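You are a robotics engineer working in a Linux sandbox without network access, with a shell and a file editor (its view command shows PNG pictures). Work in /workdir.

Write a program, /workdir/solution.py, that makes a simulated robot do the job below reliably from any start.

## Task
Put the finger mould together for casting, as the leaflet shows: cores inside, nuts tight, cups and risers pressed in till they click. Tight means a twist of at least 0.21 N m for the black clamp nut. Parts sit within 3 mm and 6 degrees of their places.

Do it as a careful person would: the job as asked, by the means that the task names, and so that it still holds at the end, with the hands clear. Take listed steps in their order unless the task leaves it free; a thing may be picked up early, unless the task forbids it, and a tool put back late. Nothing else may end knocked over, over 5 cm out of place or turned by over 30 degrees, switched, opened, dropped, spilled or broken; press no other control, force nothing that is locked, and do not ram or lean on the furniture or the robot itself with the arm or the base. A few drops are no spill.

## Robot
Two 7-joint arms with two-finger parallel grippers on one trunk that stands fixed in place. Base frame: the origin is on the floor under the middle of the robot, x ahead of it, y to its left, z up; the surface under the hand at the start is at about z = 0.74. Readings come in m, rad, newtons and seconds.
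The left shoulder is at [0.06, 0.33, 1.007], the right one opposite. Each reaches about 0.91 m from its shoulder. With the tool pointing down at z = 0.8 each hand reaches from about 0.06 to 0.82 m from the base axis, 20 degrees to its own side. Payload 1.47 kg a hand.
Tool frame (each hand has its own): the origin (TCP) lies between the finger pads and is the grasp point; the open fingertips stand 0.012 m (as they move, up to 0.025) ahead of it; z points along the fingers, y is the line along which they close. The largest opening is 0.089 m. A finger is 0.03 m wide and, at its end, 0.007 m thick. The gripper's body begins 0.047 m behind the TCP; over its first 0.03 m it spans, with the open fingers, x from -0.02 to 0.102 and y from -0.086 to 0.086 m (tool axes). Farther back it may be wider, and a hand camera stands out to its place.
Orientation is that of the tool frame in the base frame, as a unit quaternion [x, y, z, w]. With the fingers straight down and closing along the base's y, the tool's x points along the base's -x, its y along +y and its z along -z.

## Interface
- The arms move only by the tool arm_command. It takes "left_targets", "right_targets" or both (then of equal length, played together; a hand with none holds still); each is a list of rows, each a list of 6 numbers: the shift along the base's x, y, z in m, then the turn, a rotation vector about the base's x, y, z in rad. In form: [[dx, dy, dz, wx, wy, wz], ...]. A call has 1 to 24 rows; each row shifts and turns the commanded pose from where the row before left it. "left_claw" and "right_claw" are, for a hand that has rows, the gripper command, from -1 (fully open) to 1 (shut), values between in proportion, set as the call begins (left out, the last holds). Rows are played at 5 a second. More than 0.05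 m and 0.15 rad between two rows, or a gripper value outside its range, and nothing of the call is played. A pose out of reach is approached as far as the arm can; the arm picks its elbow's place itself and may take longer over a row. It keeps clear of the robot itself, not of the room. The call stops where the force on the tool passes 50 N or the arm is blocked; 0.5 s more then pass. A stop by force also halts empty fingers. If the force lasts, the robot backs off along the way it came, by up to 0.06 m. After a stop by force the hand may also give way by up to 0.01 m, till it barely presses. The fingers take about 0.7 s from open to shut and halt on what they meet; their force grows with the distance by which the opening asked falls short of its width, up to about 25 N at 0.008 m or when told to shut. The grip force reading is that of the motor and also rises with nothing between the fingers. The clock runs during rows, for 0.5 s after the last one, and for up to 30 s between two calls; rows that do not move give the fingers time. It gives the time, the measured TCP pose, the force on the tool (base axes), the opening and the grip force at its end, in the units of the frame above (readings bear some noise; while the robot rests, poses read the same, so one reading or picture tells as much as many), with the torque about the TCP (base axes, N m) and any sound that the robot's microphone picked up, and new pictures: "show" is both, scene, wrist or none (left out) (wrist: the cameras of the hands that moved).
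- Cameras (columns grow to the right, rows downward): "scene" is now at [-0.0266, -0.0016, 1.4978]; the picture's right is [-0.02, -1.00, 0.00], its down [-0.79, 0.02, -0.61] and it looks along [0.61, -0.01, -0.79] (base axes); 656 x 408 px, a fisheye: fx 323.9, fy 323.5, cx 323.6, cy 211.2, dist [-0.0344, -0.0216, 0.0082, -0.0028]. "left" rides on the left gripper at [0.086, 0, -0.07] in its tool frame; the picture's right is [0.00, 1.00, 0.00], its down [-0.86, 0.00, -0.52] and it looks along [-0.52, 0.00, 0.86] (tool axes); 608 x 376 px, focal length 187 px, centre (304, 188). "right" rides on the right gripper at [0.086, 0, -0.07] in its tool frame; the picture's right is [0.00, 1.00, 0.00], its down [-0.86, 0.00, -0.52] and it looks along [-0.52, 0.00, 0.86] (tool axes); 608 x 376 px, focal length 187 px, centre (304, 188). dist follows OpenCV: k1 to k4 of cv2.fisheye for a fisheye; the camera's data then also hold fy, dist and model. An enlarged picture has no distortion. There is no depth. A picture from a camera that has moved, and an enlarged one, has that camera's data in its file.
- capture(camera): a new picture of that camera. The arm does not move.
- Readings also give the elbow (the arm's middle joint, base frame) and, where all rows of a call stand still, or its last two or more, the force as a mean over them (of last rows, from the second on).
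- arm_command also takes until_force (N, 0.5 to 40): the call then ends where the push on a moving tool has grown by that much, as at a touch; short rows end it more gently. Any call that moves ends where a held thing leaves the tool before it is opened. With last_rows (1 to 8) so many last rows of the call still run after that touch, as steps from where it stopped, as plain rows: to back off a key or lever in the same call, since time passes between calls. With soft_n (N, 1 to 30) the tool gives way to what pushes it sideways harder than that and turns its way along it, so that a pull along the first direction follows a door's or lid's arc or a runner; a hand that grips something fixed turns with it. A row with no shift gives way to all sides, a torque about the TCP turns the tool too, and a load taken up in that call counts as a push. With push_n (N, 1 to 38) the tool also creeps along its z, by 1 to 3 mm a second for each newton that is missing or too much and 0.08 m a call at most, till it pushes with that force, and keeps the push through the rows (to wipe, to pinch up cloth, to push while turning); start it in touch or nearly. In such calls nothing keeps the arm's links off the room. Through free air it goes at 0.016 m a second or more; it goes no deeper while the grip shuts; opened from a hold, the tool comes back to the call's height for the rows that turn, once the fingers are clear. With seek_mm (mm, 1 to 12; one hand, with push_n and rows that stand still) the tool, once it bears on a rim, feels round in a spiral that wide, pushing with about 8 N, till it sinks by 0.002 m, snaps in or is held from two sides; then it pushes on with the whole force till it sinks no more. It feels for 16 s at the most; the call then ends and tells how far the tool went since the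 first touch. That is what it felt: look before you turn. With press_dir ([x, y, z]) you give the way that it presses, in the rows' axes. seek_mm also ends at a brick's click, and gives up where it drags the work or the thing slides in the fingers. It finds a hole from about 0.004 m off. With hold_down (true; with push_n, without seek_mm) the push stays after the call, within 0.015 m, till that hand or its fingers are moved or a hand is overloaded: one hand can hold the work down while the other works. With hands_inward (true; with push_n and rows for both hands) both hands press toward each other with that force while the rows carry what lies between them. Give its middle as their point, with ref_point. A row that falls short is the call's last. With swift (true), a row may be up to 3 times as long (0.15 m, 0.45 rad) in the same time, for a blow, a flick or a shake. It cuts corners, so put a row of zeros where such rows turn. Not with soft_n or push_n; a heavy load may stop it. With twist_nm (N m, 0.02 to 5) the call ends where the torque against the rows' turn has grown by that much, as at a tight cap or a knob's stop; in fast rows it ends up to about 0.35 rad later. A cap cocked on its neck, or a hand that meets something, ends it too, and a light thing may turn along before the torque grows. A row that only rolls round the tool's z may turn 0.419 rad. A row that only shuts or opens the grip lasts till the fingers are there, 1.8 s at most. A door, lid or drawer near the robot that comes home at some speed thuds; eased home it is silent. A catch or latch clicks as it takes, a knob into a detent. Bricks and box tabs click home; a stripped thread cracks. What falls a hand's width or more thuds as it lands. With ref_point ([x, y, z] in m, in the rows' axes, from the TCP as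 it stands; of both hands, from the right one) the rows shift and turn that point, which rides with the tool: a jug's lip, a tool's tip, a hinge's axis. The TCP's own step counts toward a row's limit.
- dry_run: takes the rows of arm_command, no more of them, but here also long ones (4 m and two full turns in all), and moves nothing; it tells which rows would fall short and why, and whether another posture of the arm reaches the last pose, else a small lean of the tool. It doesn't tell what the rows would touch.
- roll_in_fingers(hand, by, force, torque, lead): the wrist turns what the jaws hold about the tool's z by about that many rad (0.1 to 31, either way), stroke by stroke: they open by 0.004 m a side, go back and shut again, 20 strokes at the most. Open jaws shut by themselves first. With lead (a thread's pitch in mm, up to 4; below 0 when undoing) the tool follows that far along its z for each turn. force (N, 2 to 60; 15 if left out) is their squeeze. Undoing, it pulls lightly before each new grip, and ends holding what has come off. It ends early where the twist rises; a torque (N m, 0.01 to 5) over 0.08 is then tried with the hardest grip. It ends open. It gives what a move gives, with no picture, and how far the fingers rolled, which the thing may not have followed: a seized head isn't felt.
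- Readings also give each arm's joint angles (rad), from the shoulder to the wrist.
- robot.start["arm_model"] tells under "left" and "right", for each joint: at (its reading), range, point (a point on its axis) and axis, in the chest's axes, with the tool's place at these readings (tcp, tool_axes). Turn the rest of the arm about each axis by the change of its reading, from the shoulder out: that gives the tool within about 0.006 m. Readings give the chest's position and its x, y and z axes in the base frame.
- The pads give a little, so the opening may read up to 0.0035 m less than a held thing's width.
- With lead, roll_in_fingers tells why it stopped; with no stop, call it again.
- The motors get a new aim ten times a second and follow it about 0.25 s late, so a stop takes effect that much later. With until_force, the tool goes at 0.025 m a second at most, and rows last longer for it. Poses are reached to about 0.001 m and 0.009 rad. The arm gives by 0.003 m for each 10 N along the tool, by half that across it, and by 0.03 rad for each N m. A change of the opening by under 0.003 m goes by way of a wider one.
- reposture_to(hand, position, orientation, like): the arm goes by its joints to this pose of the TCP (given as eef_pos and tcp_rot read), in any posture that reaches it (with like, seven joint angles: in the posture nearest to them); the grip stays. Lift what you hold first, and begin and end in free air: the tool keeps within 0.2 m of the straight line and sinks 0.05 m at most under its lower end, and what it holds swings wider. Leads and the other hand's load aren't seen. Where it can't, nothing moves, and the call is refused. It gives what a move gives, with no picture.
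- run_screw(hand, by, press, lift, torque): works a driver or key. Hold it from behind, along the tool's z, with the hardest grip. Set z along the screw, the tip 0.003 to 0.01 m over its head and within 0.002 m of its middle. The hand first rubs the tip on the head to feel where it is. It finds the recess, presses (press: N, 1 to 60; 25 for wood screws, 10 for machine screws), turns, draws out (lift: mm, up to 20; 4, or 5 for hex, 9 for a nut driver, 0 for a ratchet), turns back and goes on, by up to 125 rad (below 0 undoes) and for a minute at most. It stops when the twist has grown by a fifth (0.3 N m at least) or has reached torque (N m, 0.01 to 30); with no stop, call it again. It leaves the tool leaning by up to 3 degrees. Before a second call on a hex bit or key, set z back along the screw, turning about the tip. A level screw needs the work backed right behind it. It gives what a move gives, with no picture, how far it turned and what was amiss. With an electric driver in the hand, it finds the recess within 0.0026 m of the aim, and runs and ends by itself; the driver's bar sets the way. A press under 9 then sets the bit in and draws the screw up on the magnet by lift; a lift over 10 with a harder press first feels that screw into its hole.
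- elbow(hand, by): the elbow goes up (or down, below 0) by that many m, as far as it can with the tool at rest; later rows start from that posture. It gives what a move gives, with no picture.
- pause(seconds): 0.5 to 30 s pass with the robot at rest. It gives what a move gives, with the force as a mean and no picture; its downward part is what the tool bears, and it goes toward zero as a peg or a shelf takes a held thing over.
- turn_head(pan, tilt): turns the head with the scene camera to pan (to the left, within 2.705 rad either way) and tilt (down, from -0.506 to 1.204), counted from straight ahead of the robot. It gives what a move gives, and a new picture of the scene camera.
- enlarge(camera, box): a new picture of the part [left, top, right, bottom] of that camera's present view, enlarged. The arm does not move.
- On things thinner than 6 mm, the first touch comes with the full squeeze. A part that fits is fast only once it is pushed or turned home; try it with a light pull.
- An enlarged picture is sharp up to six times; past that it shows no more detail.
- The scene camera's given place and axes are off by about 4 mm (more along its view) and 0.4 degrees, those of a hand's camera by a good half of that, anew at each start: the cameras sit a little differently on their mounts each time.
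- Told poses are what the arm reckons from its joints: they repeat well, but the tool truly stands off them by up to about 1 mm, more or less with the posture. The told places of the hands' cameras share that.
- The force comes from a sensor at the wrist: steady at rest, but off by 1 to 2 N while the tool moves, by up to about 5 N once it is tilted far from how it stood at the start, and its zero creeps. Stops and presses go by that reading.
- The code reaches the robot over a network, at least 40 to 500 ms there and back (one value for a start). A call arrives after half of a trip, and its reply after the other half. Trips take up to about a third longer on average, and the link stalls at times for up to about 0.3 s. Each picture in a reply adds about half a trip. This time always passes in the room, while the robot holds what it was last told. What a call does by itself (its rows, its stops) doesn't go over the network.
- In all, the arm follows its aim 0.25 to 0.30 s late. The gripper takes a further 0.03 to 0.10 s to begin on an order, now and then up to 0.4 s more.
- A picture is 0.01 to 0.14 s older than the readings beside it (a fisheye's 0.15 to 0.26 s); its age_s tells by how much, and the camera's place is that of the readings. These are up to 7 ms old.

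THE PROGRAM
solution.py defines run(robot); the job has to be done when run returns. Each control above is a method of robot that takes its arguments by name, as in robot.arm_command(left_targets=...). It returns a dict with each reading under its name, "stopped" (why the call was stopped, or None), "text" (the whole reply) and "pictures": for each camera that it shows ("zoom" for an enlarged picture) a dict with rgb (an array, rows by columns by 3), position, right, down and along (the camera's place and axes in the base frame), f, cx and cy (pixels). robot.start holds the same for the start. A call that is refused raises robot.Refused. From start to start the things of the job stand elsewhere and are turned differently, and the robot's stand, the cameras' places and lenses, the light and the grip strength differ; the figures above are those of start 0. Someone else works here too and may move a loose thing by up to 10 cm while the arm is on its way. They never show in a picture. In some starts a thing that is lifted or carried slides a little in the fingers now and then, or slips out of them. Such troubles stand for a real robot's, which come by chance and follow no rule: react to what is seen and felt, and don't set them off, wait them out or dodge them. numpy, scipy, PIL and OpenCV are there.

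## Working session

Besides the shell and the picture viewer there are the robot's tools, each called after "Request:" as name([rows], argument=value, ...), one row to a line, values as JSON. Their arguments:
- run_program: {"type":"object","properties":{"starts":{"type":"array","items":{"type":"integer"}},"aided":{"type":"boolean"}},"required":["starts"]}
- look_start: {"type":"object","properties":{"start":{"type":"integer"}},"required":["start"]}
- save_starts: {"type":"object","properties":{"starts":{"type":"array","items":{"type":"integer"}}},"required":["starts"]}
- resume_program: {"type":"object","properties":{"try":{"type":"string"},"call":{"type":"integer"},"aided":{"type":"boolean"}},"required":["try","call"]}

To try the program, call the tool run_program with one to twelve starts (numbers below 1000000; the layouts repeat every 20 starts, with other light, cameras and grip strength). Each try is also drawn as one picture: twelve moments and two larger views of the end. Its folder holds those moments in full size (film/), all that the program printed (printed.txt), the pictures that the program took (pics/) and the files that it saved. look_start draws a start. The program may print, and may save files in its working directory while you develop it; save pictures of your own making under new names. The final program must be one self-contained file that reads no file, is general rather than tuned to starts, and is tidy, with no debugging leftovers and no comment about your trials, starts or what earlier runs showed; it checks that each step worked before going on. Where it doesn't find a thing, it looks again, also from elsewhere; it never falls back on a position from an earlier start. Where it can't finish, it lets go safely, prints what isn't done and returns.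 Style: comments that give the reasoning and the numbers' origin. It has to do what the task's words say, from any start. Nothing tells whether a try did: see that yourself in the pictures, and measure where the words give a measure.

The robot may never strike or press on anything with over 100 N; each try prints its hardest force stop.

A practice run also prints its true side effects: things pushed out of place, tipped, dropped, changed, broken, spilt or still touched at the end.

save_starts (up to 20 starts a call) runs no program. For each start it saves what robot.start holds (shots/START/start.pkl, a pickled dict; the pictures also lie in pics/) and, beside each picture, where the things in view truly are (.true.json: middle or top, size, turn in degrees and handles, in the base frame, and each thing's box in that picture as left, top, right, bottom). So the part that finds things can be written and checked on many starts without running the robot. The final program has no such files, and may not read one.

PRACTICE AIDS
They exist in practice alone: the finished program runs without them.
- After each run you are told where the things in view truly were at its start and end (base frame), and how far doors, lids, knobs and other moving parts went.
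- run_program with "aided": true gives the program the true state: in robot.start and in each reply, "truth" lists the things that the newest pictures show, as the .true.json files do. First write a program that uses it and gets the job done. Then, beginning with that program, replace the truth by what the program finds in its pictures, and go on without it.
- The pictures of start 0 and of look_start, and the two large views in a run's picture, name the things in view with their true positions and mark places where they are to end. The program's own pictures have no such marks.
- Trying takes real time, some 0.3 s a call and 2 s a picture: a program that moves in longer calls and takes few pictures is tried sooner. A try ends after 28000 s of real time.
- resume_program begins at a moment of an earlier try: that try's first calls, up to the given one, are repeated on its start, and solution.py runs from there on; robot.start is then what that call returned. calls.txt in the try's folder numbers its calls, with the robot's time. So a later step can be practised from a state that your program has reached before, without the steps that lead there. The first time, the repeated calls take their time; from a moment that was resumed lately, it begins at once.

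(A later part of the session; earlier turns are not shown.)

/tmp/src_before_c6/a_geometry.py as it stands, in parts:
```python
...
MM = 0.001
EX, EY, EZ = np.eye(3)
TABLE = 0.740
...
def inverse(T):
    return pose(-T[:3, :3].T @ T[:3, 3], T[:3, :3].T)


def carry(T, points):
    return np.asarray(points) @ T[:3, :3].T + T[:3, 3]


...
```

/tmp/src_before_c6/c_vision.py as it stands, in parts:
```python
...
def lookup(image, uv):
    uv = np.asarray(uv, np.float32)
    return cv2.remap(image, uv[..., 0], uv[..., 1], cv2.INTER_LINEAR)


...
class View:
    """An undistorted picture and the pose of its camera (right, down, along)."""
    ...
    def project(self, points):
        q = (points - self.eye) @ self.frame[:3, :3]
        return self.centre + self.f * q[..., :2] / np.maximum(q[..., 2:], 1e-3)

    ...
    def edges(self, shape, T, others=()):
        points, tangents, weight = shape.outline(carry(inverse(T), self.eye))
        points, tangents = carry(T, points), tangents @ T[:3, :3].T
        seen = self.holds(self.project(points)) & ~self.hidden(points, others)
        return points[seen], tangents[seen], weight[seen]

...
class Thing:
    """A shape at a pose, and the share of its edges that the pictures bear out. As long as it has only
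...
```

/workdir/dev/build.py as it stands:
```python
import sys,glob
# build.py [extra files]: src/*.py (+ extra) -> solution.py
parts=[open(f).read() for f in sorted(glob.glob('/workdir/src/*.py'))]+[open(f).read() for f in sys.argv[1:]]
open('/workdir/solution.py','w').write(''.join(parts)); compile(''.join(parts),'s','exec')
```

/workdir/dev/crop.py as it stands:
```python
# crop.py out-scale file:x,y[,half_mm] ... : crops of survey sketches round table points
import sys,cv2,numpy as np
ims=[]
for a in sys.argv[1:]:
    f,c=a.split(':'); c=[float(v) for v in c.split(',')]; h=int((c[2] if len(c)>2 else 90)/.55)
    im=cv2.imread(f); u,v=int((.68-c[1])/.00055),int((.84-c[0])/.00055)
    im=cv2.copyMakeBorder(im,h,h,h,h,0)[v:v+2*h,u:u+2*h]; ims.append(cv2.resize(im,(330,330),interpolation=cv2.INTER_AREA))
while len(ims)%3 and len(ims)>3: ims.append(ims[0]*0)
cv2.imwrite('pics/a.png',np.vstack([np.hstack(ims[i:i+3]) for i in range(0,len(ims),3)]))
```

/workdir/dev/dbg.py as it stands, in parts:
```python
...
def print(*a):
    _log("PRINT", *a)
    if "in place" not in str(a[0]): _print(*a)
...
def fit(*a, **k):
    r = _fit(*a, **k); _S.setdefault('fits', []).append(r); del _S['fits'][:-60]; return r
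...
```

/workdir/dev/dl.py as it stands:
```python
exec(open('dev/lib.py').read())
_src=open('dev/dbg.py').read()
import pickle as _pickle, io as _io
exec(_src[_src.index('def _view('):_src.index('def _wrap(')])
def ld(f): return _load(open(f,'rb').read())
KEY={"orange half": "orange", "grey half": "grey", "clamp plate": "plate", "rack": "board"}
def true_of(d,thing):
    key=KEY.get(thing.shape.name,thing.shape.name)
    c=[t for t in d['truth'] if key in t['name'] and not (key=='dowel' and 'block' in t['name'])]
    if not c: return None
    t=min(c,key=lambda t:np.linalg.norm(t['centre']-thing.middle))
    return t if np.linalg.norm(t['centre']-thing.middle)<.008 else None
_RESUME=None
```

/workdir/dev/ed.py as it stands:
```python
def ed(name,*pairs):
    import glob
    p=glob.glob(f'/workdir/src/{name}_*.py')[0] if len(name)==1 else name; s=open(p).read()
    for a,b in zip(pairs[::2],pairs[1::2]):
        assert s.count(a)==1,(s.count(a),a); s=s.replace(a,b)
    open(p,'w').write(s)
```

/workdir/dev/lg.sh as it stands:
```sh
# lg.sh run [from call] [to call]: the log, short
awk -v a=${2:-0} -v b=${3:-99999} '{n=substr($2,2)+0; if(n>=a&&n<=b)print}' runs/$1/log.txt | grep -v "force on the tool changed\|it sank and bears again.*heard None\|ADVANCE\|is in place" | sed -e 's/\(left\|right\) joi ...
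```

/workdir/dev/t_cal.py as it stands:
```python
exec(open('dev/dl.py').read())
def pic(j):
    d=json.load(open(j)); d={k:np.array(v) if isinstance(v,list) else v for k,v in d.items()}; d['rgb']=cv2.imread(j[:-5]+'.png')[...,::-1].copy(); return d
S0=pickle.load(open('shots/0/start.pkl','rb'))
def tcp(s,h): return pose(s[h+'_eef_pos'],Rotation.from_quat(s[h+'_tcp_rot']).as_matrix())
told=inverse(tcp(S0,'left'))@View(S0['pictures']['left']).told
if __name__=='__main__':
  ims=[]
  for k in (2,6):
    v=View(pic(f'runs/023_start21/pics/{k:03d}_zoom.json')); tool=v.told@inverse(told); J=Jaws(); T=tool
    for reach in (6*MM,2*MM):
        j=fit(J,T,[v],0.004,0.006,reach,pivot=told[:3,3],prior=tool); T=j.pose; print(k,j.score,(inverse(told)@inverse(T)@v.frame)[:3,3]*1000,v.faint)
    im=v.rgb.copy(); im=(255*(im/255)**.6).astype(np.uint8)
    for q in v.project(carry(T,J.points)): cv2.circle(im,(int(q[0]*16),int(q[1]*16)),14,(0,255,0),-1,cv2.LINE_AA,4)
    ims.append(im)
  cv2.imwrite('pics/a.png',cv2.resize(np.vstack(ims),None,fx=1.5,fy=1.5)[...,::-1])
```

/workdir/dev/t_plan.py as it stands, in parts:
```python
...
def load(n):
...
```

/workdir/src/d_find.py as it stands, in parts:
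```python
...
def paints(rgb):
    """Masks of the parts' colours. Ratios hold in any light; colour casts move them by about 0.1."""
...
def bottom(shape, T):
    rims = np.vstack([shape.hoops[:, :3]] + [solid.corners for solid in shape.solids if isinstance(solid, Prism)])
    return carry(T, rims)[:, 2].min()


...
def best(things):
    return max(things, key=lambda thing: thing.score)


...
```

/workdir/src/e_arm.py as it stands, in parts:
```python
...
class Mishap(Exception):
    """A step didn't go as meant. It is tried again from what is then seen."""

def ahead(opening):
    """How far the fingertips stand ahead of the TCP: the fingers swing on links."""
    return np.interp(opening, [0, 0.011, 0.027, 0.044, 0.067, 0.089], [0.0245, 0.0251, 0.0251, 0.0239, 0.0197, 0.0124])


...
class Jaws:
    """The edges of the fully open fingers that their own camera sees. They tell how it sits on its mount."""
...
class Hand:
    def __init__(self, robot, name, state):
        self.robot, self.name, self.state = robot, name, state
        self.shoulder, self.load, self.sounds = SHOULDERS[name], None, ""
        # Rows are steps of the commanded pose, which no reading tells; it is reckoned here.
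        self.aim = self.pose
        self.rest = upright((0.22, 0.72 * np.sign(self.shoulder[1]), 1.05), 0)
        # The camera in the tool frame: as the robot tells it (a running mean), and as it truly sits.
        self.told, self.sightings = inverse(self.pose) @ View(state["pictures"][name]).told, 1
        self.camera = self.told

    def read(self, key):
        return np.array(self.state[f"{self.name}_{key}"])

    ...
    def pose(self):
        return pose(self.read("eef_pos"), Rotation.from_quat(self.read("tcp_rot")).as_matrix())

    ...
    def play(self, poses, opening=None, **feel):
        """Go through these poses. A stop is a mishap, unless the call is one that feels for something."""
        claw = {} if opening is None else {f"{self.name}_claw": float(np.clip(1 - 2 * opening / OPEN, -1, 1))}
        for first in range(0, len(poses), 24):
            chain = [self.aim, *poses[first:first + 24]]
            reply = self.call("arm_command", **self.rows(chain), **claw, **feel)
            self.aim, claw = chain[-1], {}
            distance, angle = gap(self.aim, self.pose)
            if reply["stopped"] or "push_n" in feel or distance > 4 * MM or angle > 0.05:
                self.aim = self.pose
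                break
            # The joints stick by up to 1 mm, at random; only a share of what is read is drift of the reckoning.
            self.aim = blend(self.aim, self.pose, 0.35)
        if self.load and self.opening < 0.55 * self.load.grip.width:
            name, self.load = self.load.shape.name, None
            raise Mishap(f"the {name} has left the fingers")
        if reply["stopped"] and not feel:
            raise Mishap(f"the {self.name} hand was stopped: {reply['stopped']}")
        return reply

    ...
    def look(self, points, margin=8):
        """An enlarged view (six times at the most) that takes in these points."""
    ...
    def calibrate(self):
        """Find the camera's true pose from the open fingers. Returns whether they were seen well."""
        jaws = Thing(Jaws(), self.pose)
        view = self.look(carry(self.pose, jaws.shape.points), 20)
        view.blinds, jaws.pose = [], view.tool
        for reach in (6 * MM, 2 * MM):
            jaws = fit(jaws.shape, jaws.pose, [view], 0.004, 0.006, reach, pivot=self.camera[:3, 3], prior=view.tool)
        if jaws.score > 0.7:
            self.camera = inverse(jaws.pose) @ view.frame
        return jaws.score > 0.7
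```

```bash
cd /workdir; W=150 sh dev/lg.sh 023_start30 415 470 | grep -v "stock\|roll"; echo; W=150 sh dev/lg.sh 023_start24 84 360 | grep -v "stock\|roll\|find_near" | head -70;  echo; W=150 sh dev/lg.sh 023_start29 229 270 | grep -v "roll\|find_near"|head -20
```

```text
 1142 c418 took right F [-0.1 -0.4 -0.6] grip 1 open 0.0265 cpu 0.3
 1142 c418 PUT IN cost 0.0 tool [495.4 139.8 822.6] yaw 45.5
 1144 c419 PRINT FORCED DROP cup row 11/19 at [0.512, -0.022, 0.883]
 1147 c421 PRINT cup: the cup has left the fingers
 1154 c431 HUNT cup
 1178 c435 anyhow 0.55 cpu 3
 1178 c435 seen cup 0.55 [679.5 -195.3 740. ] yaw -168.8 moved [-1.62 -0.46 0. ] true[-0.46 -0.26 0.5 ]
 1186 c439 anyhow 0.38 cpu 5
 1186 c439 seen cup 0.38 [612.7 -233.2 749.1] yaw 89.5 moved [-9.64 2.64 9.12] true[-0.35 -0.22 0.62]
 1195 c443 anyhow 0.92 cpu 6
 1195 c443 seen cup 0.92 [529.1 -95. 766.1] yaw 28.1 z [0.838, 0.402, 0.37] moved [-0.84 -1.15 -0.16] true[-0.41 -0.54 -0.1 ]
 1195 c443 leftovers [[0.438, 0.102, 0.749], [0.209, 0.672, 0.749], [0.448, 0.142, 0.749], [0.45, 0.065, 0.761], [0.256, -0.489, 0.749], [0.183, 0.599
 1209 c447 anyhow 0.28 cpu 6
 1209 c447 seen cup 0.28 [412.8 89.6 733.7] yaw 2.6 z [1.0, -0.003, 0.023] moved [-7. -12.41 -14.87] true[-113.69 176.57 -38.87]
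 1227 c452 anyhow 0.44 cpu 4
 1227 c452 seen cup 0.44 [247.8 658.3 773.2] yaw -152.9 z [-0.865, -0.502, 0.005] moved [22.88 -23.05 24.34] true[-313.15 736.01 0.34]
 1241 c457 anyhow 0.50 cpu 6
 1241 c457 seen cup 0.50 [464.5 167.9 767.5] yaw -98.0 z [-0.102, -0.993, 0.053] moved [14.52 7.83 19.53] true[-82.39 236.47 -4.47]
 1253 c461 anyhow 0.32 cpu 5
 1253 c461 seen cup 0.32 [429. 90.4 771.3] yaw 174.9 z [1.0, 0.023, -0.006] moved [-2.51 25.6 10.2 ] true[-97.54 177.85 -1.8 ]
 1271 c466 anyhow 0.36 cpu 2
 1271 c466 seen cup 0.36 [318.1 -445.4 733.1] yaw 5.1 z [-0.987, 0.0, -0.16] moved [43.54 43.37 -18.81] true[-313.21 -212.4 -36.81]

 169 c85 took right F [0. 0.1 0. ] grip 0 open 0.0101 cpu 0.3
 169 c85 PUT IN cost 0.0 tool [567. 111.8 796. ] yaw 44.8
 170 c86 PRINT FORCED DROP dowel row 5/10 at [0.585, 0.082, 0.836]
 173 c88 PRINT dowel: the dowel has left the fingers
 182 c99 HUNT dowel
 221 c103 anyhow 0.93 cpu 3
 221 c103 seen dowel 0.93 [641.4 89.7 740. ] yaw 0.0 moved [0.31 -0.79 0. ] true[-0.57 0.67 0. ]
 241 c110 anyhow 0.47 cpu 1
 241 c110 seen dowel 0.47 [273.3 265.5 727.2] yaw 26.4 z [0.003, 1.0, 0.01] moved [27.22 21.04 -17.6 ] true[-321.61 215.45 -17.66]
 241 c110 leftovers [[0.168, -0.426, 0.749], [0.198, -0.455, 0.749], [0.321, -0.51, 0.749], [0.189, 0.672, 0.749], [0.201, -0.495, 0.749], [0.241, -0.
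 253 c114 anyhow 0.38 cpu 2
 253 c114 seen dowel 0.38 [281. -462.7 758.6] yaw -72.3 z [0.224, -0.55, 0.805] moved [-36.35 37.34 24.11] true[-309.94 -540.61 28.11]
 266 c119 anyhow 0.27 cpu 2
 266 c119 seen dowel 0.27 [218.9 632.8 736.2] yaw 68.8 z [0.166, 0.637, 0.752] moved [32.58 -27.76 0.73] true[-373.07 576.24 4.73]
 280 c124 anyhow 0.48 cpu 2
 280 c124 seen dowel 0.48 [282.6 -463.2 728.6] yaw 141.5 z [0.01, 1.0, 0.026] moved [41.76 43.03 -19.91] true[-312.26 -513.18 -15.91]
 297 c130 anyhow 0.43 cpu 3
 297 c130 seen dowel 0.43 [192.6 598.1 748.4] yaw 135.0 z [-0.002, -0.004, 1.0] moved [24.4 -38.68 17.4 ] true[-402.44 529.99 21.4 ]
 297 c130 comb dowel
 313 c136 anyhow 0.64 cpu 2
 313 c136 seen dowel 0.64 [352.7 521.5 744.9] yaw -89.7 z [1.0, 0.005, 0.0] moved [10.28 -19.44 -13.06] true[-224.27 453.61 -0.06]
 313 c136 TAKE dowel [641.4 89.7 740. ] yaw 0.0
 327 c141 seen dowel 0.94 [641.2 90.7 740. ] yaw -0.2 moved [-0.26 1.07 0. ] true[-0.83 1.74 0. ]
 335 c148 took left F [-0.8 -0.6 -0.1] grip 0 open 0.0095 cpu 0.4
 335 c148 PUT IN cost 0.0 tool [566.7 -0.2 796. ] yaw -30.2
 339 c150 match orange half 0.82 [524.1 55.5 750. ] yaw -89.8 z [0.002, 0.0, 1.0] moved [-0.77 -0.48 0.04] true[-0.93 0.47 0.04]
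 339 c151 in hand 1.00 shift [0.63 0.06 0.02] turn [5.74 6.36 -0.06] open 0.0095 true[0. 0.62 -0.18]
 344 c153 lower short 0.1 off [0.24 -0.24] F [-0.2 -0.4 1.2] M [0.04 -0.03 -0.01] [0.06 -0.06 -0.01]
 347 c156 check 1.00 off [-0.06 0. 0.19] z [0.01 -0.01 1. ] true[-0.72 0.64 -0. ]
 347 c156 TAKE dowel [352.7 521.5 744.9] yaw -89.7 z [1.0, 0.005, 0.0]
 354 c160 sight dowel 0.12
 360 c164 anyhow 0.57 cpu 2
 360 c164 seen dowel 0.57 [368.8 474.6 710.4] yaw -0.0 z [0.014, 0.019, 1.0] moved [-1.68 -46.69 -16.56] true[-225.95 406.92 -16.62]
 360 c164 PRINT dowel: no hand can get at it
 366 c174 HUNT dowel
 410 c179 anyhow 0.43 cpu 2
 410 c179 seen dowel 0.43 [271.3 357.6 765. ] yaw -120.5 z [-0.16, -0.209, 0.965] moved [17.63 25.5 24.39] true[-326.61 285.81 37.39]
 410 c179 leftovers [[0.219, 0.672, 0.749], [0.327, -0.513, 0.749], [0.171, 0.375, 0.749], [0.202, 0.635, 0.749], [0.171, -0.513, 0.749], [0.178, 0.33
 429 c185 anyhow 0.44 cpu 2
 429 c185 seen dowel 0.44 [224.9 634. 730.4] yaw -17.1 z [0.649, -0.327, 0.687] moved [17.37 -43.86 -6.24] true[-358.39 560.13 -2.24]
 447 c192 anyhow 0.45 cpu 2
 447 c192 seen dowel 0.45 [372.7 -537.4 722.7] yaw 29.5 z [-0.998, -0.039, -0.055] moved [27.39 -25.4 -27.28] true[-212.23 -537.07 -46.28]
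 456 c194 . SHORT oached as far as the arm can: row 23 (row 23: the arm would meet the other arm; short by 0.041 m and 0.07 rad)
 473 c200 anyhow 0.44 cpu 2
 473 c200 seen dowel 0.44 [215.9 589.1 700.8] yaw 1.3 z [0.173, -0.242, 0.955] moved [17.16 -50.29 -30.98] true[-375.98 516.75 -26.98]
 491 c205 . SHORT roached as far as the arm can: row 5 (row 5: the arm would meet the other arm; short by 0.018 m and 0.017 rad)
 506 c211 anyhow 0.56 cpu 2
 506 c211 seen dowel 0.56 [279.4 445.3 722.6] yaw 178.8 z [1.0, 0.002, -0.001] moved [1.5 -21.76 -26.42] true[-297.64 377.36 -22.42]
 506 c211 PRINT dowel: no hand can get at it
 515 c221 HUNT dowel
 552 c227 anyhow 0.59 cpu 3
 552 c227 seen dowel 0.59 [245.5 333.6 718.7] yaw 38.0 z [0.737, 0.666, 0.116] moved [36.96 40.09 -37.16] true[-336.25 277.62 -24.16]
 552 c227 PRINT dowel: no hand can get at it
 564 c238 HUNT dowel
 606 c244 anyhow 0.57 cpu 3
 606 c244 seen dowel 0.57 [271.3 369.7 765.5] yaw -120.7 z [-0.169, -0.177, 0.97] moved [17.25 23.09 24.95] true[-326.73 298.56 37.95]
 606 c244 TAKE dowel [271.3 369.7 765.5] yaw -120.7 z [-0.169, -0.177, 0.97]
 612 c246 . dry right hand would fall short: row 9 (row 9: the arm would meet the other arm; short by 0.049 m and 0.0 rad; another posture of the arm 
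 613 c248 . dry right hand would fall short: row 6, 9 (row 6: the arm would meet the other arm; short by 0.009 m and 0.035 rad; another posture of the
 613 c249 . dry right hand would fall short: row 9 (row 9: the arm would meet the other arm; short by 0.049 m and 0.0 rad; another posture of the arm 
 614 c251 . dry right hand would fall short: row 9 (row 9: the arm would meet the other arm; short by 0.049 m and 0.0 rad; another posture of the arm 
 614 c252 . dry right hand would fall short: row 6, 9 (row 6: the arm would meet the other arm; short by 0.005 m and 0.052 rad; another posture of the
 615 c254 . dry right hand would fall short: row 6, 9 (row 6: the arm would meet the other arm; short by 0.005 m and 0.052 rad; another posture of the
 615 c255 . dry right hand would fall short: row 9 (row 9: the arm would meet the other arm; short by 0.046 m and 0.0 rad; another posture of the arm 
 616 c257 . dry right hand would fall short: row 9 (row 9: the arm would meet the other arm; short by 0.046 m and 0.0 rad; another posture of the arm 
 616 c258 . dry right hand would fall short: row 9 (row 9: the arm would meet the other arm; short by 0.04 m and 0.0 rad; another posture of the arm r
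 618 c260 . dry right hand would fall short: row 9 (row 9: the arm would meet the other arm; short by 0.04 m and 0.0 rad; another posture of the arm r
 618 c261 . dry right hand would fall short: row 9 (row 9: the arm would meet the other arm; short by 0.024 m and 0.0 rad; another posture of the arm 
 619 c263 . dry right hand would fall short: row 9 (row 9: the arm would meet the other arm; short by 0.024 m and 0.0 rad; another posture of the arm 
 619 c264 . dry right hand would fall short: row 9 (row 9: the arm would meet the other arm; short by 0.05 m and 0.0 rad; another posture of the arm r

 472 c229 PRINT FORCED DROP grey half row 12/19 at [0.397, -0.025, 0.858]
 474 c231 PRINT grey half: the grey half has left the fingers
 482 c242 stock cpu 25 rack:0.91 dowel block:0.88 clutter:1.00 clutter:1.00 leaflet:1.00 clamp plate:1.00 orange half:1.00 dowel:1.00 dowel:1.00 core:
 482 c242 HUNT grey half
 482 c242 comb grey half
 542 c258 PRINT grey half: none is to be seen
 549 c268 stock cpu 20 rack:0.91 dowel block:0.88 clutter:1.00 clutter:1.00 leaflet:1.00 clamp plate:1.00 orange half:1.00 dowel:1.00 dowel:1.00 core:
 549 c268 HUNT grey half
 549 c268 comb grey half
```

```bash
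cd /workdir; for d in runs/01[4-9]* runs/02*; do [ -f $d/log.txt ] && awk -v d=${d#runs/} '/ took /{n++} /FORCED DROP/{f=1} /left the fingers|didn.t close/{ if(!f) printf "%s lift%d t%s %s %s; ", d, n, $1, $4, $NF; f=0} END{printf "[%s %d]\n",d,n}' $d/log.txt; done | cut -c1-330; cat > dev/t_any.py <<'E'
exec(open('dev/dl.py').read())
for f in sys.argv[1:]:
    d=ld(f); r=d['found']; t=true_of(d,r); V=d['views']
    body=V[1].project(carry(r.pose,r.shape.body)); p=lookup(paints(V[1].rgb)[r.shape.paint],body[None]).mean()
    raw=[fit(r.shape,r.pose,[v],.0005,.01,1.5*MM,others=d['others']).score for v in V]
    print(f[9:-4],r.shape.name,'TRUE' if t else '    ',f'{r.score:.2f} paint {p:.2f} raw',np.round(raw,2),'n',[len(v.edges(r.shape,r.pose,d['others'])[0]) for v in V],f"gap {(bottom(r.shape,r.pose)-TABLE)*1000:.0f}")
E
python3 dev/t_any.py runs/023*/v*a.pkl | sort -k3,3r -k4 | awk '$3=="TRUE" || $3>0.5'
```

```text
[017_start0 20]
017_start13 lift6 t287 core: fingers; [017_start13 8]
[017_start5 12]
[017_start7 6]
[018_start11 6]
018_start14 lift3 t274 core: fingers; [018_start14 7]
[018_start6 9]
018_start8 lift2 t181 orange fingers; 018_start8 lift21 t1698 riser: it; 018_start8 lift21 t1744 riser: it; [018_start8 22]
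019_start8 lift0 t1749 riser: it; 019_start8 lift0 t1798 riser: it; [019_start8 3]
[021_start26 22]
[021_start31 23]
021_start33 lift1 t93 orange fingers; [021_start33 19]
[021_start34 19]
022_start22 lift18 t1733 cup: it; 022_start22 lift18 t1972 cup: it; 022_start22 lift18 t2044 cup: it; 022_start22 lift18 t2106 cup: it; 022_start22 lift18 t2106 STEP it; [022_start22 21]
[022_start23 13]
[022_start36 23]
022_start39 lift9 t563 grey fingers; [022_start39 9]
023_start21 lift0 t121 orange it; 023_start21 lift0 t190 orange it; 023_start21 lift10 t1123 core: fingers; [023_start21 15]
023_start24 lift18 t1777 riser: it; [023_start24 20]
[023_start29 8]
023_start30 lift0 t113 orange it; [023_start30 18]
start30/v0439a cup TRUE 0.38 paint 0.12 raw [0.87 0.99] n [180, 147] gap 9
start30/v0522a cup TRUE 0.46 paint 0.15 raw [0.87 0.99] n [181, 147] gap 9
start21/v0928a washer TRUE 0.49 paint 0.85 raw [0.23 0.75] n [200, 206] gap -6
start21/v1129a cup TRUE 0.50 paint 0.28 raw [0.42 0.69] n [171, 149] gap 5
start30/v0517a cup TRUE 0.54 paint 0.17 raw [0.91 0.97] n [181, 143] gap 0
start30/v0435a cup TRUE 0.55 paint 0.15 raw [0.93 0.98] n [181, 141] gap 0
start30/v0592a cup TRUE 0.56 paint 0.17 raw [0.95 0.98] n [180, 142] gap 0
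start21/v0903a washer TRUE 0.66 paint 0.90 raw [0.51 0.78] n [206, 206] gap 1
start24/v0693a riser TRUE 0.68 paint 1.00 raw [0.   0.68] n [0, 108] gap -17
start21/v0924a washer TRUE 0.69 paint 0.93 raw [0.79 0.83] n [206, 206] gap -0
start21/v1104a cup TRUE 0.72 paint 0.88 raw [0.67 0.63] n [180, 139] gap -4
start21/v0951a washer TRUE 0.74 paint 0.97 raw [0.84 0.74] n [206, 196] gap 0
start24/v0675a riser TRUE 0.75 paint 0.93 raw [0.86 0.85] n [117, 111] gap 0
start21/v1125a cup TRUE 0.75 paint 0.95 raw [0.6  0.49] n [179, 135] gap 0
start21/v0216a dowel TRUE 0.81 paint 1.00 raw [0.79 0.84] n [76, 78] gap 0
start24/v0729a riser TRUE 0.83 paint 0.88 raw [0.93 0.96] n [121, 103] gap 0
start24/v0758a riser TRUE 0.87 paint 0.93 raw [0.89 0.96] n [121, 111] gap 0
start30/v0443a cup TRUE 0.92 paint 0.95 raw [0.94 0.89] n [168, 181] gap 21
start24/v0103a dowel TRUE 0.93 paint 1.00 raw [0.92 0.94] n [77, 78] gap 0
start30/v0572a cup      0.97 paint 1.00 raw [0.   0.97] n [1, 79] gap -11
start21/v1121a cup      0.95 paint 0.38 raw [0.91 1.  ] n [178, 137] gap 6
start30/v0578a cup      0.94 paint 1.00 raw [0.78 0.98] n [24, 108] gap -19
start21/v1018a nut      0.89 paint 1.00 raw [0.9  0.96] n [196, 101] gap 0
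start21/v1100a cup      0.85 paint 0.35 raw [0.89 1.  ] n [181, 138] gap 6
start21/v1209a cup      0.81 paint 0.28 raw [0.9 1. ] n [181, 139] gap 5
start30/v0480a cup      0.69 paint 1.00 raw [0.74 0.91] n [16, 38] gap -11
start24/v0136a dowel      0.64 paint 1.00 raw [0.48 0.86] n [70, 68] gap 0
start24/v0324a dowel      0.64 paint 1.00 raw [0.49 0.87] n [70, 69] gap 0
start30/v0758a cup      0.62 paint 0.65 raw [0.   0.79] n [0, 132] gap -16
start21/v0934a washer      0.61 paint 1.00 raw [0.32 0.8 ] n [120, 176] gap 2
start24/v0227a dowel      0.59 paint 0.40 raw [0.26 0.68] n [19, 70] gap -26
start30/v0476a cup      0.59 paint 1.00 raw [0.28 0.99] n [110, 78] gap -17
start24/v0350a dowel      0.58 paint 0.30 raw [0.4  0.75] n [78, 78] gap 21
start24/v0244a dowel      0.57 paint 0.38 raw [0.37 0.77] n [79, 78] gap 25
start30/v0629a cup      0.57 paint 0.55 raw [0.29 0.71] n [82, 147] gap 13
start21/v1096a cup      0.57 paint 0.78 raw [0.62 0.59] n [177, 178] gap 26
start24/v0164a dowel      0.57 paint 0.82 raw [0.44 0.71] n [75, 78] gap -30
start30/v0694a cup      0.57 paint 1.00 raw [0.1  0.74] n [48, 147] gap 16
start24/v0211a dowel      0.56 paint 1.00 raw [0.65 0.47] n [70, 62] gap -22
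start30/v0686a cup      0.55 paint 0.97 raw [0.27 0.69] n [73, 166] gap 32
start30/v0812a cup      0.55 paint 1.00 raw [0.04 0.72] n [54, 123] gap 24
start21/v1153a cup      0.54 paint 1.00 raw [0.34 0.68] n [75, 73] gap -7
```

```bash
cd /workdir; W=150 sh dev/lg.sh 023_start21 895 1030 | grep -v "stock\|roll\|find_near" | head -40; W=150 sh dev/lg.sh 023_start24 655 790 | grep -v "stock\|roll\|find_near\|anyhow" | head -40
```

```text
 1900 c897 sight washer 0.70
 1908 c903 anyhow 0.66 cpu 3
 1908 c903 seen washer 0.66 [375.9 1.6 744.3] yaw 0.5 z [0.226, -0.085, 0.97] moved [0.71 2.63 4.16] true[1.87 4.19 4.61]
 1922 c909 sight washer 0.49
 1922 c909 PRINT washer: it can't be seen from over its grasp
 1930 c919 HUNT washer
 1968 c924 anyhow 0.69 cpu 3
 1968 c924 seen washer 0.69 [375.5 1. 741.9] yaw 95.3 z [-0.004, 0.157, 0.988] moved [-0.63 3.12 1.84] true[0.46 4.66 2.29]
 1979 c928 anyhow 0.49 cpu 3
 1979 c928 seen washer 0.49 [266.5 1.4 738.7] yaw -137.1 z [-0.322, -0.056, 0.945] moved [3.31 -0.04 -1.59] true[4.08 0.12 -1.14]
 1979 c928 leftovers [[0.168, 0.615, 0.749], [0.396, 0.137, 0.749], [0.204, 0.671, 0.749], [0.447, 0.032, 0.758], [0.349, 0.131, 0.749], [0.279, 0.236
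 1999 c934 anyhow 0.61 cpu 3
 1999 c934 seen washer 0.61 [206.9 589.5 755.2] yaw -86.5 z [-0.004, -0.978, 0.207] moved [38.67 -29.77 7.11] true[-54.1 584.16 12.11]
 2011 c937 PRINT washer: no hand can look there
 2016 c947 HUNT washer
 2052 c951 anyhow 0.74 cpu 4
 2052 c951 seen washer 0.74 [261.8 0.6 740. ] yaw 119.7 moved [0.02 -0.61 0. ] true[0.8 -0.44 0.45]
 2060 c953 PRINT washer: no hand can look there
 2065 c963 HUNT washer
 2098 c966 PRINT washer: no hand can look there
 2103 c976 HUNT washer
 2134 c978 PRINT washer: no hand can look there
 2139 c988 HUNT washer
 2168 c990 PRINT washer: no hand can look there
 2174 c1000 HUNT washer
 2203 c1002PRINT washer: no hand can look there
 2203 c1002PRINT STEP FAILED washer no hand can look there
 2204 c1004PRINT nut: no hand can look there
 2209 c1014 HUNT washer
 2209 c1014 HUNT nut
 2246 c1018 anyhow 0.89 cpu 3
 2246 c1018 seen nut 0.89 [368.1 97.2 740. ] yaw -100.5 moved [0.62 -0.47 0. ] 
 2254 c1020PRINT nut: no hand can look there
 2259 c1030 HUNT washer
 2259 c1030 HUNT nut
 1614 c657 took left F [-1. -0.4 0. ] grip 1 open 0.0128 cpu 0.4
 1614 c657 PUT IN cost 0.0 tool [558.3 21.6 826.1] yaw -29.5
 1616 c658 PRINT FORCED DROP riser row 6/11 at [0.586, 0.058, 0.858]
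 1619 c660 PRINT riser: the riser has left the fingers
 1625 c670 HUNT riser
 1649 c675 seen riser 0.75 [634.3 -168. 740. ] yaw -0.0 moved [0.65 -1.41 0. ] true[0.32 0.03 0.45]
 1649 c675 leftovers [[0.508, -0.023, 0.758], [0.466, 0.112, 0.785], [0.444, 0.057, 0.749], [0.195, -0.45, 0.749], [0.563, 0.114, 0.791], [0.168, 0.45
 1658 c679 seen riser 0.00 [507.6 -22.6 758. ] yaw 0.0 moved [0. 0. 21.45] true[-98.36 -56.64 33.45]
 1666 c684 seen riser 0.00 [465.9 112. 785. ] yaw 0.0 moved [0. 0. 21.45] true[-91.12 22.99 9.45]
 1680 c689 seen riser 0.00 [443.7 56.8 749. ] yaw 0.0 moved [0. 0. 21.45] true[-113.33 -32.16 -26.55]
 1689 c693 seen riser 0.68 [606.3 56.5 752.8] yaw 111.5 z [0.062, -0.807, -0.587] moved [44.53 -74.55 -50.76] true[1.66 5.15 -5.76]
 1689 c693 TAKE riser [634.3 -168. 740. ] yaw -0.0
 1697 c697 seen riser 0.97 [633.6 -167.5 740. ] yaw -0.1 moved [-0.73 0.45 0. ] true[-0.41 0.48 0.45]
 1705 c704 took right F [0.1 0.3 -0.2] grip 1 open 0.0128 cpu 0.4
 1705 c704 PUT IN cost 0.0 tool [558.3 21.6 826.1] yaw 30.5
 1708 c706 match grey half 0.86 [523.7 55.3 766.1] yaw -89.8 z [0.001, -0.0, 1.0] moved [-0.31 -0.03 0.12] true[-0.27 0.27 0.12]
 1708 c707 in hand 0.95 shift [-0.74 -0. 0.11] turn [-1.42 11.41 0.01] open 0.0128 true[-0.48 -0.45 0.25]
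 1714 c709 lower short 0.2 off [-0.48 -0.53] F [0.3 0.5 -2. ] M [-0.05 0.06 0. ] [-0.03 -0.02 0. ]
 1716 c710 press True 826.7 [-4.3 -2.9 7.2]
 1719 c713 check 0.95 off [-0.35 -0.06 0.12] z [0. -0. 1.] true[-0.14 0.41 -0.55]
 1719 c713 PRINT riser: no hand can get at it
 1726 c723 HUNT riser
 1754 c729 seen riser 0.83 [607.8 56.8 746.4] yaw -4.0 z [-0.069, -0.998, 0.0] moved [-1.32 -3.75 6.18] true[0.34 1.4 0.42]
 1754 c729 TAKE riser [607.8 56.8 746.4] yaw -4.0 z [-0.069, -0.998, 0.0]
 1767 c734 seen riser 0.97 [607.5 56.2 746.4] yaw -3.6 z [-0.063, -0.998, 0.0] moved [-0.22 -0.65 0. ] true[0.12 0.76 0.42]
 1774 c739 . empty, z 770.5 short [-0.25 1.02 4.61] F [-1.1 0.1 -0.2]
 1777 c741 PRINT riser: the fingers didn't close on it
 1784 c752 HUNT riser
 1810 c758 seen riser 0.87 [607.8 56.3 746.4] yaw -3.1 z [-0.053, -0.999, 0.0] moved [0.51 0.17 -0. ] true[0.63 0.92 0.42]
 1810 c758 TAKE riser [607.8 56.3 746.4] yaw -3.1 z [-0.053, -0.999, 0.0]
 1831 c766 seen riser 0.92 [608.1 56.2 746.4] yaw -3.9 z [-0.067, -0.998, 0.0] moved [0.05 -0.11 -0. ] true[0.69 0.81 0.42]
 1841 c773 took right F [0. 0.5 -0.6] grip 16 open 0.0428 cpu 3.1
 1841 c773 SET DOWN [653. -15.5 746.4] yaw 26.6 z [-0.0, -1.0, 0.0] cost 13.7 tool [653. -37. 765.9] yaw -0.0
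 1846 c776 in hand 0.93 shift [-1.11 0. -0.1 ] turn [-9.7 -0.67 9.35] open 0.0428 true[0.01 -0.16 -0.55]
 1850 c778 lower short -0.5 off [0.51 -0.3 ] F [-1.2 -0.5 3.1] M [-0.05 0.01 -0.01] [-0.02 0.07 0.02]
 1853 c780 TAKE riser [653. -15.5 746.4] yaw 26.6 z [-0.0, -1.0, 0.0]
 1853 c782 . dry right hand would fall short: row 18, 19 (row 18: joint 7 at its end (1 is at the shoulder); short by 0.015 m and 0.087 rad; another p
 1856 c784 . dry right hand would fall short: row 18, 19 (row 18: joint 7 at its end (1 is at the shoulder); short by 0.015 m and 0.087 rad; another p
 1862 c788 seen riser 0.93 [654.7 -15.4 746.5] yaw -179.8 z [0.003, -1.0, 0.0] moved [1.73 0.15 0.04] true[0.73 0.15 0.45]
```

```bash
cd /workdir; sed -n 150,257p src/b_shapes.py; python3 dev/crop.py runs/023_start24/d0099_survey.jpg:0.54,0.06,110 runs/023_start29/d0242_survey.jpg:0.46,-0.07,140
```

```text
            axes = [np.linspace(a, b, int(np.ceil((b - a) / spacing)) + 1) for a, b in zip(low, high)]
            grid = np.stack(np.meshgrid(*axes), -1).reshape(-1, 3)
            if isinstance(solid, Lathe):
                out = unit((grid - solid.at) * [1, 1, 0])
                wall = np.interp(grid[:, 2], solid.heights, solid.radii)[:, None]
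                outside = solid.distance(grid) > 0
                grid[outside] = (solid.at + out * wall + grid[:, 2:] * EZ)[outside]
            skin.append(grid[np.abs(solid.distance(grid)) < 0.2 * MM])
        self.skin = np.vstack(skin)
        lattice = np.random.default_rng(0).uniform(self.low, self.high, (4000, 3))
        self.body = lattice[self.distance(lattice) < -0.8 * MM][:40]

    def distance(self, points):
        return np.min([s.distance(points) for s in self.solids], 0)

    def hides(self, points, eye):
        """Whether this shape stands between each point and the eye (all in its own frame)."""
        rays = eye - points
        rays[np.abs(rays) < 1e-9] = 1e-9
        start = 0.7 * MM / np.linalg.norm(rays, axis=1)
        hidden = np.zeros(len(points), bool)
        for solid in self.solids:
            if isinstance(solid, Prism):
                slope = rays @ solid.normals.T
                meet = (solid.offsets - 0.25 * MM - solid.rounding / 2 - points @ solid.normals.T) / (slope + 1e-12)
                enter = np.maximum(np.where(slope < 0, meet, 0).max(1), start)
                hidden |= enter < np.where(slope >= 0, meet, 1).min(1)
            else:
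                meet = (solid.corners[[0, -1], None] - points) / rays
                enter, leave = np.maximum(meet.min(0).max(1), start), np.minimum(meet.max(0).min(1), 1)
                near = np.flatnonzero(enter < leave)
                t = enter[near, None] + (leave - enter)[near, None] * np.linspace(0, 1, 14)
                depth = solid.distance(points[near, None] + t[..., None] * rays[near, None])
                hidden[near] |= (depth < -0.25 * MM).any(1)
        return hidden

    def outline(self, eye):
        """The edges that show from the eye: points, tangents, and how surely each shows."""
        found = [(self.rims, 1.0)] + [(rows, 1.0) for s in self.lathes for rows in s.flanks(eye, self.step)]
        for rows, rounding in ((self.hoops, np.zeros(len(self.hoops))), (self.straight[:, :12], self.straight[:, 12])):
            p, t, n1, n2 = np.split(rows, 4, axis=1)
            front1, front2 = np.sum((eye - p) * n1, 1) > 0, np.sum((eye - p) * n2, 1) > 0
            out = unit(np.cross(t, eye - p))
            out *= np.sign(np.sum(out * (n1 + n2), 1, keepdims=True))
            edge = np.hstack([p + out * rounding[:, None], t])
            # A sharp bend between two faces in view shows unless the light on both is alike.
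            crease = front1 & front2 & (rounding == 0) & (np.sum(n1 * n2, 1) < 0.55)
            found += [(edge[front1 != front2], 1.0), (edge[crease], 0.6)]
        rows = np.vstack([r for r, _ in found])
        weight = np.concatenate([np.full(len(r), w) for r, w in found])
        seen = ~self.hides(rows[:, :3], eye)
        return rows[seen, :3], rows[seen, 3:], weight[seen]


# The mould's frame has x along the ears and y from the cores' heads to their tips;
# z = 0 is the underside of whichever part is meant.
STUDS = [(-83, 0), (83, 0)]
DOWEL_HOLES = [(-56, 42), (56, 42)]
LANES = (-34, 0, 34)
CUP_HOLES = [(x, -28) for x in LANES]
RISER_HOLES = [(x, 34) for x in LANES]
PLATE_TOP, HALF_TOP, STUD_TOP = 10, 16, 66
HALF_SOLIDS = [box((-66, 66), (-58, 58), (0, HALF_TOP), corner=5),
               box((-102, 102), (-19, 19), (0, HALF_TOP), corner=6)]
HALF_RIMS = [(*p, HALF_TOP, 4.6) for p in STUDS] + [(*p, HALF_TOP, 5.2) for p in DOWEL_HOLES]

PLATE = Shape("clamp plate", [box((-104.3, 104.3), (-54.3, 54.3), (0, PLATE_TOP))]
              + [Lathe([(3.9, PLATE_TOP), (3.9, STUD_TOP - 1.8), (2.9, STUD_TOP)], p) for p in STUDS], step=4)
ORANGE = Shape("orange half", HALF_SOLIDS, HALF_RIMS, "orange", step=4)
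GREY = Shape("grey half", HALF_SOLIDS, HALF_RIMS + [(*p, HALF_TOP, 5.1) for p in CUP_HOLES]
             + [(*p, HALF_TOP, 3.6) for p in RISER_HOLES], "grey", step=4)
DOWEL = Shape("dowel", [Lathe([(3.7, 0), (5, 2.2), (5, 33.8), (3.7, 36)])], paint="grey")
WASHER = Shape("washer", [Lathe([(13.45, 0), (14, 0.55), (14, 8.2), (13.3, 8.9)])],
               [(0, 0, 8.9, 5.15), (0, 0, 8.9, 13.3), (0, 0, 8.2, 14)], "grey")
NUT = Shape("nut", [Lathe([(8.8, 0), (8.8, 7)]), Lathe([(14.7, 7), (14.7, 19), (15.2, 19), (15.2, 19.9)]),
                    Prism([16 * heading(a)[:2] for a in (np.arange(8) + 0.5) * np.pi / 4], (7, 19))],
            [(0, 0, 19.9, 4.9)], "black")
CUP = Shape("cup", [Lathe([(3.7, 0), (5, 2), (5, 7), (8, 7), (8, 11.7), (13.45, 20.7), (13.45, 37)])],
            [(0, 0, 37, 11.9)], "grey")
RISER = Shape("riser", [Lathe([(2.4, 0), (3.45, 2), (3.45, 7.2), (6.45, 7.2), (6.45, 42.3), (5.85, 42.9)])],
              [(0, 0, 42.9, 5.85), (0, 0, 42.9, 3.15)], "red")
# A core's frame has its origin on its axis, half way along, and y toward the tip.
CORE = Shape("core", [box((-7.9, 7.9), (-66, -50.5), (-6.7, 11.1), rounding=1.8),
                      hexagon_bar(10.4, 6.3, 8, (-50.5, -31)), hexagon_bar(6.2, 2.2, 8, (-31, 66))]
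             + [box((-6.3, 6.3), (y - 2.4, y + 2.4), (-5.1, 5.1), rounding=1.1) for y in np.linspace(-30.8, 49.4, 8)],
             paint="blue", step=2.5)
CORE_HEAD, CORE_LENGTH = Shape("core's head", CORE.solids[:1]), 0.132

# The rack has two rails for cores and a block with a row of holes each for risers and cups.
RACK_TOP, BLOCK_TOP = 21.4, 15.7
RISER_RESTS, CUP_RESTS = ([(x, y) for y in (-60, 0, 60)] for x in (71.5, 128.5))
DOWEL_RESTS = [(-26, 0), (26, 0)]
RACK = Shape("rack", [box((-131.5, 157), (-94.5, 94.5), (0, 9.2)), box((53.4, 150.3), (-85, 85), (9.2, RACK_TOP))]
             + [box((x - 4, x + 4), (-85, 85), (9.2, 22.5)) for x in (-79.7, 22.3)],
             [(*p, RACK_TOP, 4.2) for p in RISER_RESTS] + [(*p, RACK_TOP, 5.6) for p in CUP_RESTS], step=6)
BLOCK = Shape("dowel block", [box((-50, 50), (-20, 20), (0, BLOCK_TOP))],
              [(*p, BLOCK_TOP, 5.7) for p in DOWEL_RESTS], "grey", step=3)
# Where parts may stand in those holes.
SEATS = {(BLOCK, DOWEL): [(*p, 4) for p in DOWEL_RESTS], (RACK, CUP): [(*p, RACK_TOP - 7) for p in CUP_RESTS],
         (RACK, RISER): [(*p, RACK_TOP - 7) for p in RISER_RESTS]}

# The leaflet is a tent card; its frame has the origin in the middle of its front foot.
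LEAFLET = Shape("leaflet", [Prism([(0, 0), (262, 170), (0, 300)], (-210, 210), axis=1)], step=10)

# A finger's frame has its origin in the middle of the pad's far edge, and y pointing outward.
FINGER = Shape("finger", [box((-15.5, 15.5), (0, 7), (-40, 0)),
                          Prism([(7, 0), (7, -62), (36, -62), (14, -8)], (-8, 8), axis=0)])
PALM = Shape("palm", [Prism([(-47, -22), (-47, 22), (-165, 38), (-165, -38)], (-52, 52), axis=1)])
```

View /workdir/pics/a.png

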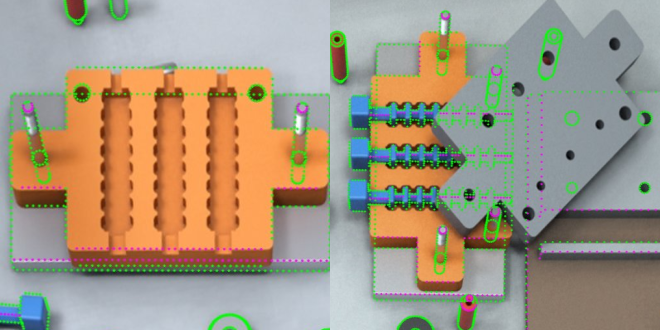

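```bash
cd /workdir; for d in runs/023*; do echo $d $(stat -c %y $d/d001*survey.jpg | cut -c12-19) $(stat -c %y $d/log.txt | cut -c12-19) $(ls $d/pics/*.png | wc -l) $(tail -1 $d/log.txt); done; df -h /workdir | tail -1; sed -n 1,92p src/a_geometry.py
```

```text
runs/023_start21 20:29:45 21:34:02 535 2792 c1213END cpu 975.21934397
runs/023_start24 20:29:47 21:19:04 244 1904 c809 END cpu 438.735908009
runs/023_start29 20:29:38 20:49:24 148 879 c384 END cpu 317.841916132
runs/023_start30 20:29:45 21:27:32 318 2295 c875 END cpu 648.919610143
/dev/vda        252G  4.7G   77G   6% /
from functools import cached_property, lru_cache
from itertools import permutations, product, takewhile

import cv2
import numpy as np
from scipy import ndimage, optimize
from scipy.spatial.transform import Rotation

MM = 0.001
EX, EY, EZ = np.eye(3)
TABLE = 0.740


# ---------------------------------------------------------------------------
# Poses are 4 x 4 matrices, in metres, in the base frame unless named otherwise.
# ---------------------------------------------------------------------------

def unit(v):
    v = np.asarray(v, float)
    return v / np.maximum(np.linalg.norm(v, axis=-1, keepdims=True), 1e-12)


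def dot(a, b):
    return np.sum(a * b, -1, keepdims=True)


def turn(rotvec):
    return cv2.Rodrigues(np.asarray(rotvec, float))[0]


def rotvec(R):
    return Rotation.from_matrix(R).as_rotvec()


def pose(p=(0, 0, 0), R=np.eye(3)):
    T = np.eye(4)
    T[:3, :3], T[:3, 3] = R, p
    return T


def flat(x, y, z, yaw=0.0):
    return pose((x, y, z), turn(EZ * yaw))


def inverse(T):
    return pose(-T[:3, :3].T @ T[:3, 3], T[:3, :3].T)


def carry(T, points):
    return np.asarray(points) @ T[:3, :3].T + T[:3, 3]


def carry_each(poses, points):
    return points @ np.swapaxes(poses[:, :3, :3], 1, 2) + poses[:, None, :3, 3]


def shifted(T, by):
    return pose(T[:3, 3] + by, T[:3, :3])


def turned(T, by, about=None):
    about = T[:3, 3] if about is None else about
    R = turn(by)
    return pose(about + R @ (T[:3, 3] - about), R @ T[:3, :3])


def yaw_of(T):
    return np.arctan2(T[1, 0], T[0, 0])


def wrap(angle):
    return (angle + np.pi) % (2 * np.pi) - np.pi


def heading(angle):
    return np.array([np.cos(angle), np.sin(angle), 0.0])


def slid(T, point, eye, rise):
    """T moved along the eye's line of sight to point, until it stands higher by rise."""
    return shifted(T, (point - eye) * rise / (point[2] - eye[2]))


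def between(a, b):
    """The smallest turn, as a rotation vector, that takes direction a to b."""
    axis = np.cross(a, b)
    return unit(axis) * np.arctan2(np.linalg.norm(axis), np.dot(a, b))


def gap(A, B):
    """Distance and angle between two poses."""
    return np.linalg.norm(A[:3, 3] - B[:3, 3]), np.linalg.norm(rotvec(A[:3, :3] @ B[:3, :3].T))
```

```bash
cd /workdir; for d in runs/005* runs/021*; do echo $d $(stat -c %y $d/log.* | cut -c12-19) $(stat -c %y $d/film.png | cut -c12-19) $(stat -c %y $d/d001*survey.jpg 2>/dev/null| cut -c12-19) $(tail -1 $d/log.txt 2>/dev/null); done
```

```text
runs/005_start0 08:21:41 00:00:00
runs/005_start1 08:22:43 00:00:00
runs/005_start2 08:22:42 00:00:00
runs/005_start3 08:22:18 00:00:00
runs/005_start4 08:21:45 00:00:00
runs/005_start5 08:22:18 00:00:00
runs/005_start6 08:22:22 00:00:00
runs/005_start7 08:21:42 00:00:00
runs/005_start8 08:21:45 00:00:00
runs/005_start9 08:22:15 00:00:00
runs/021_start26 18:34:00 00:00:00 17:37:42 1409 c556 END cpu 124.329353768
runs/021_start31 18:35:07 00:00:00 17:37:43 1444 c553 END cpu 92.155714303
runs/021_start33 18:37:21 00:00:00 17:37:35 1540 c703 END cpu 288.488888836
runs/021_start34 18:29:29 00:00:00 17:37:40 1248 c451 END cpu 75.615490932
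```

```bash
cd /workdir; grep ADVANCE runs/021_start34/log.txt | while read t c a n r; do f=$(printf "runs/021_start34/s%04d.pkl" ${c#c}); printf "%s %s %s | " $n $t $(stat -c %y $f | cut -c15-19); done; echo; grep -A12 "PUT IN" runs/021_start34/log.txt | grep -i "roll_in\|tightened\|rolled" | cut -c1-220 | head -14
```

```text
orange 69 38:49 | dowel 146 41:04 | dowel 179 42:08 | core 220 43:14 | core 257 44:26 | core 356 47:20 | grey 442 49:49 | washer 485 51:12 | washer 529 52:28 | nut 576 54:38 | nut 788 09:47 | cup 993 20:29 | cup 1034 22:23 | cup 1080 23:59 | riser 1125 25:37 | riser 1162 26:59 | riser 1196 28:22 | 
   687 c295      . fingers rolled: 19.024 strokes: 7
   750 c296      . fingers rolled: 15.708 strokes: 6
   784 c297      . roll_in_fingers the twist at the wrist rose to the torque asked for heard None
   784 c297      . fingers rolled: 3.194 strokes: 4 stopped: the twist at the wrist rose to the torque asked for
   784 c297   tightened True 827.0
   891 c318      . fingers rolled: 18.675 strokes: 7
   954 c319      . fingers rolled: 15.708 strokes: 6
   989 c320      . roll_in_fingers the twist at the wrist rose to the torque asked for heard None
   989 c320      . fingers rolled: 3.595 strokes: 4 stopped: the twist at the wrist rose to the torque asked for
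   989 c320   tightened True 825.0
```

```bash
cd /workdir; cat dev/ed.py; python3 - <<'E'
exec(open('dev/ed.py').read())
ed('e','''        jaws = Thing(Jaws(), self.pose)
        view = self.look(carry(self.pose, jaws.shape.points), 20)
        view.blinds, jaws.pose = [], view.tool
        for reach in (6 * MM, 2 * MM):
            jaws = fit(jaws.shape, jaws.pose, [view], 0.004, 0.006, reach, pivot=self.camera[:3, 3], prior=view.tool)
        if jaws.score > 0.7:
            self.camera = inverse(jaws.pose) @ view.frame
        return jaws.score > 0.7''','''        jaws = Jaws()
        view = self.look(carry(self.pose, jaws.points), 20)
        view.blinds = []
        # A finger has like edges 3 mm apart, and the camera may be off by more; so the fit is begun from all round.
        fits = [Thing(jaws, view.tool @ pose(np.array(by) * 3.5 * MM)) for by in product((-1, 0, 1), repeat=3)]
        for reach in (4 * MM, 2 * MM):
            fits = [fit(jaws, found.pose, [view], 0.004, 0.006, reach, pivot=self.camera[:3, 3], prior=view.tool) for found in fits]
        found = best(fits)
        if found.score > self.trust:
            self.camera, self.trust = inverse(found.pose) @ view.frame, found.score
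        return found.score > 0.9''',
'''        self.camera = self.told
''','''        self.camera, self.trust = self.told, 0.7
''',
'''        # The camera in the tool frame: as the robot tells it (a running mean), and as it truly sits.
''','''        # The camera in the tool frame: as the robot tells it (a running mean), and as it truly sits. For the
        # latter, a view of the fingers counts if it shows a greater share of their edges than the trust.
''',
'''            name, self.load = self.load.shape.name, None
            raise Mishap(f"the {name} has left the fingers")''','''            shape, self.load = self.load.shape, None
            raise Drop(shape, self.pose[:3, 3])''',
'''def ahead(opening):''','''class Drop(Mishap):
    """A part has left the fingers, over this point."""

    def __init__(self, shape, point):
        super().__init__(f"the {shape.name} has left the fingers")
        self.shape, self.point = shape, point * [1, 1, 0] + TABLE * EZ


def ahead(opening):''')
E
python3 dev/build.py; cat > dev/t_cal2.py <<'E'
exec(open('dev/t_cal.py').read().split('if __name__')[0])
J=Jaws(); out=[]
for f in sorted(glob.glob('runs/01[5-9]*/pics/00[12]_zoom.json')+glob.glob('runs/02*/pics/00[12]_zoom.json'))+['runs/023_start21/pics/006_zoom.json']:
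    try: v=View(pic(f))
    except Exception: continue
    tool=v.told@inverse(told); t=time.time()
    fits=[Thing(J,tool@pose(np.array(by)*3.5*MM)) for by in product((-1,0,1),repeat=3)]
    for reach in (4*MM,2*MM): fits=[fit(J,x.pose,[v],0.004,0.006,reach,pivot=told[:3,3],prior=tool) for x in fits]
    b=best(fits); c=lambda x:(inverse(told)@inverse(x.pose)@v.frame)[:3,3]*1000
    same=[x for x in fits if np.linalg.norm(c(x)-c(b))<.4]; oth=max([x.score for x in fits if x not in same] or [0])
    out.append(f"{b.score:.2f}/{oth:.2f}/{len(same)}")
print(' '.join(out),time.time()-t,c(b))
E
python3 dev/t_cal2.py
```

```text
def ed(name,*pairs):
    import glob
    p=glob.glob(f'/workdir/src/{name}_*.py')[0] if len(name)==1 else name; s=open(p).read()
    for a,b in zip(pairs[::2],pairs[1::2]):
        assert s.count(a)==1,(s.count(a),a); s=s.replace(a,b)
    open(p,'w').write(s)
0.97/0.91/18 0.97/0.63/21 0.96/0.77/11 0.97/0.65/18 0.98/0.74/16 1.00/0.98/1 0.99/0.74/7 0.98/0.75/18 0.97/0.61/16 0.96/0.74/13 0.98/0.72/15 0.96/0.62/21 0.94/0.67/20 0.98/0.61/17 0.98/0.75/15 0.96/0.65/21 0.96/0.68/15 0.96/0.71/10 0.98/0.67/10 0.97/0.91/19 0.97/0.65/16 0.98/0.69/20 0.98/0.72/12 0.98/0.62/22 0.97/0.71/12 0.97/0.58/17 0.97/0.70/18 0.96/0.64/16 0.99/0.67/21 0.97/0.59/13 0.98/0.64/15 0.97/0.68/11 0.98/0.71/18 0.99/0.62/8 0.98/0.43/22 0.98/0.89/12 0.98/0.72/14 0.97/0.67/15 0.99/0.97/19 0.98/0.72/18 0.97/0.68/9 0.38422441482543945 [1.552 1.488 4.368]
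```

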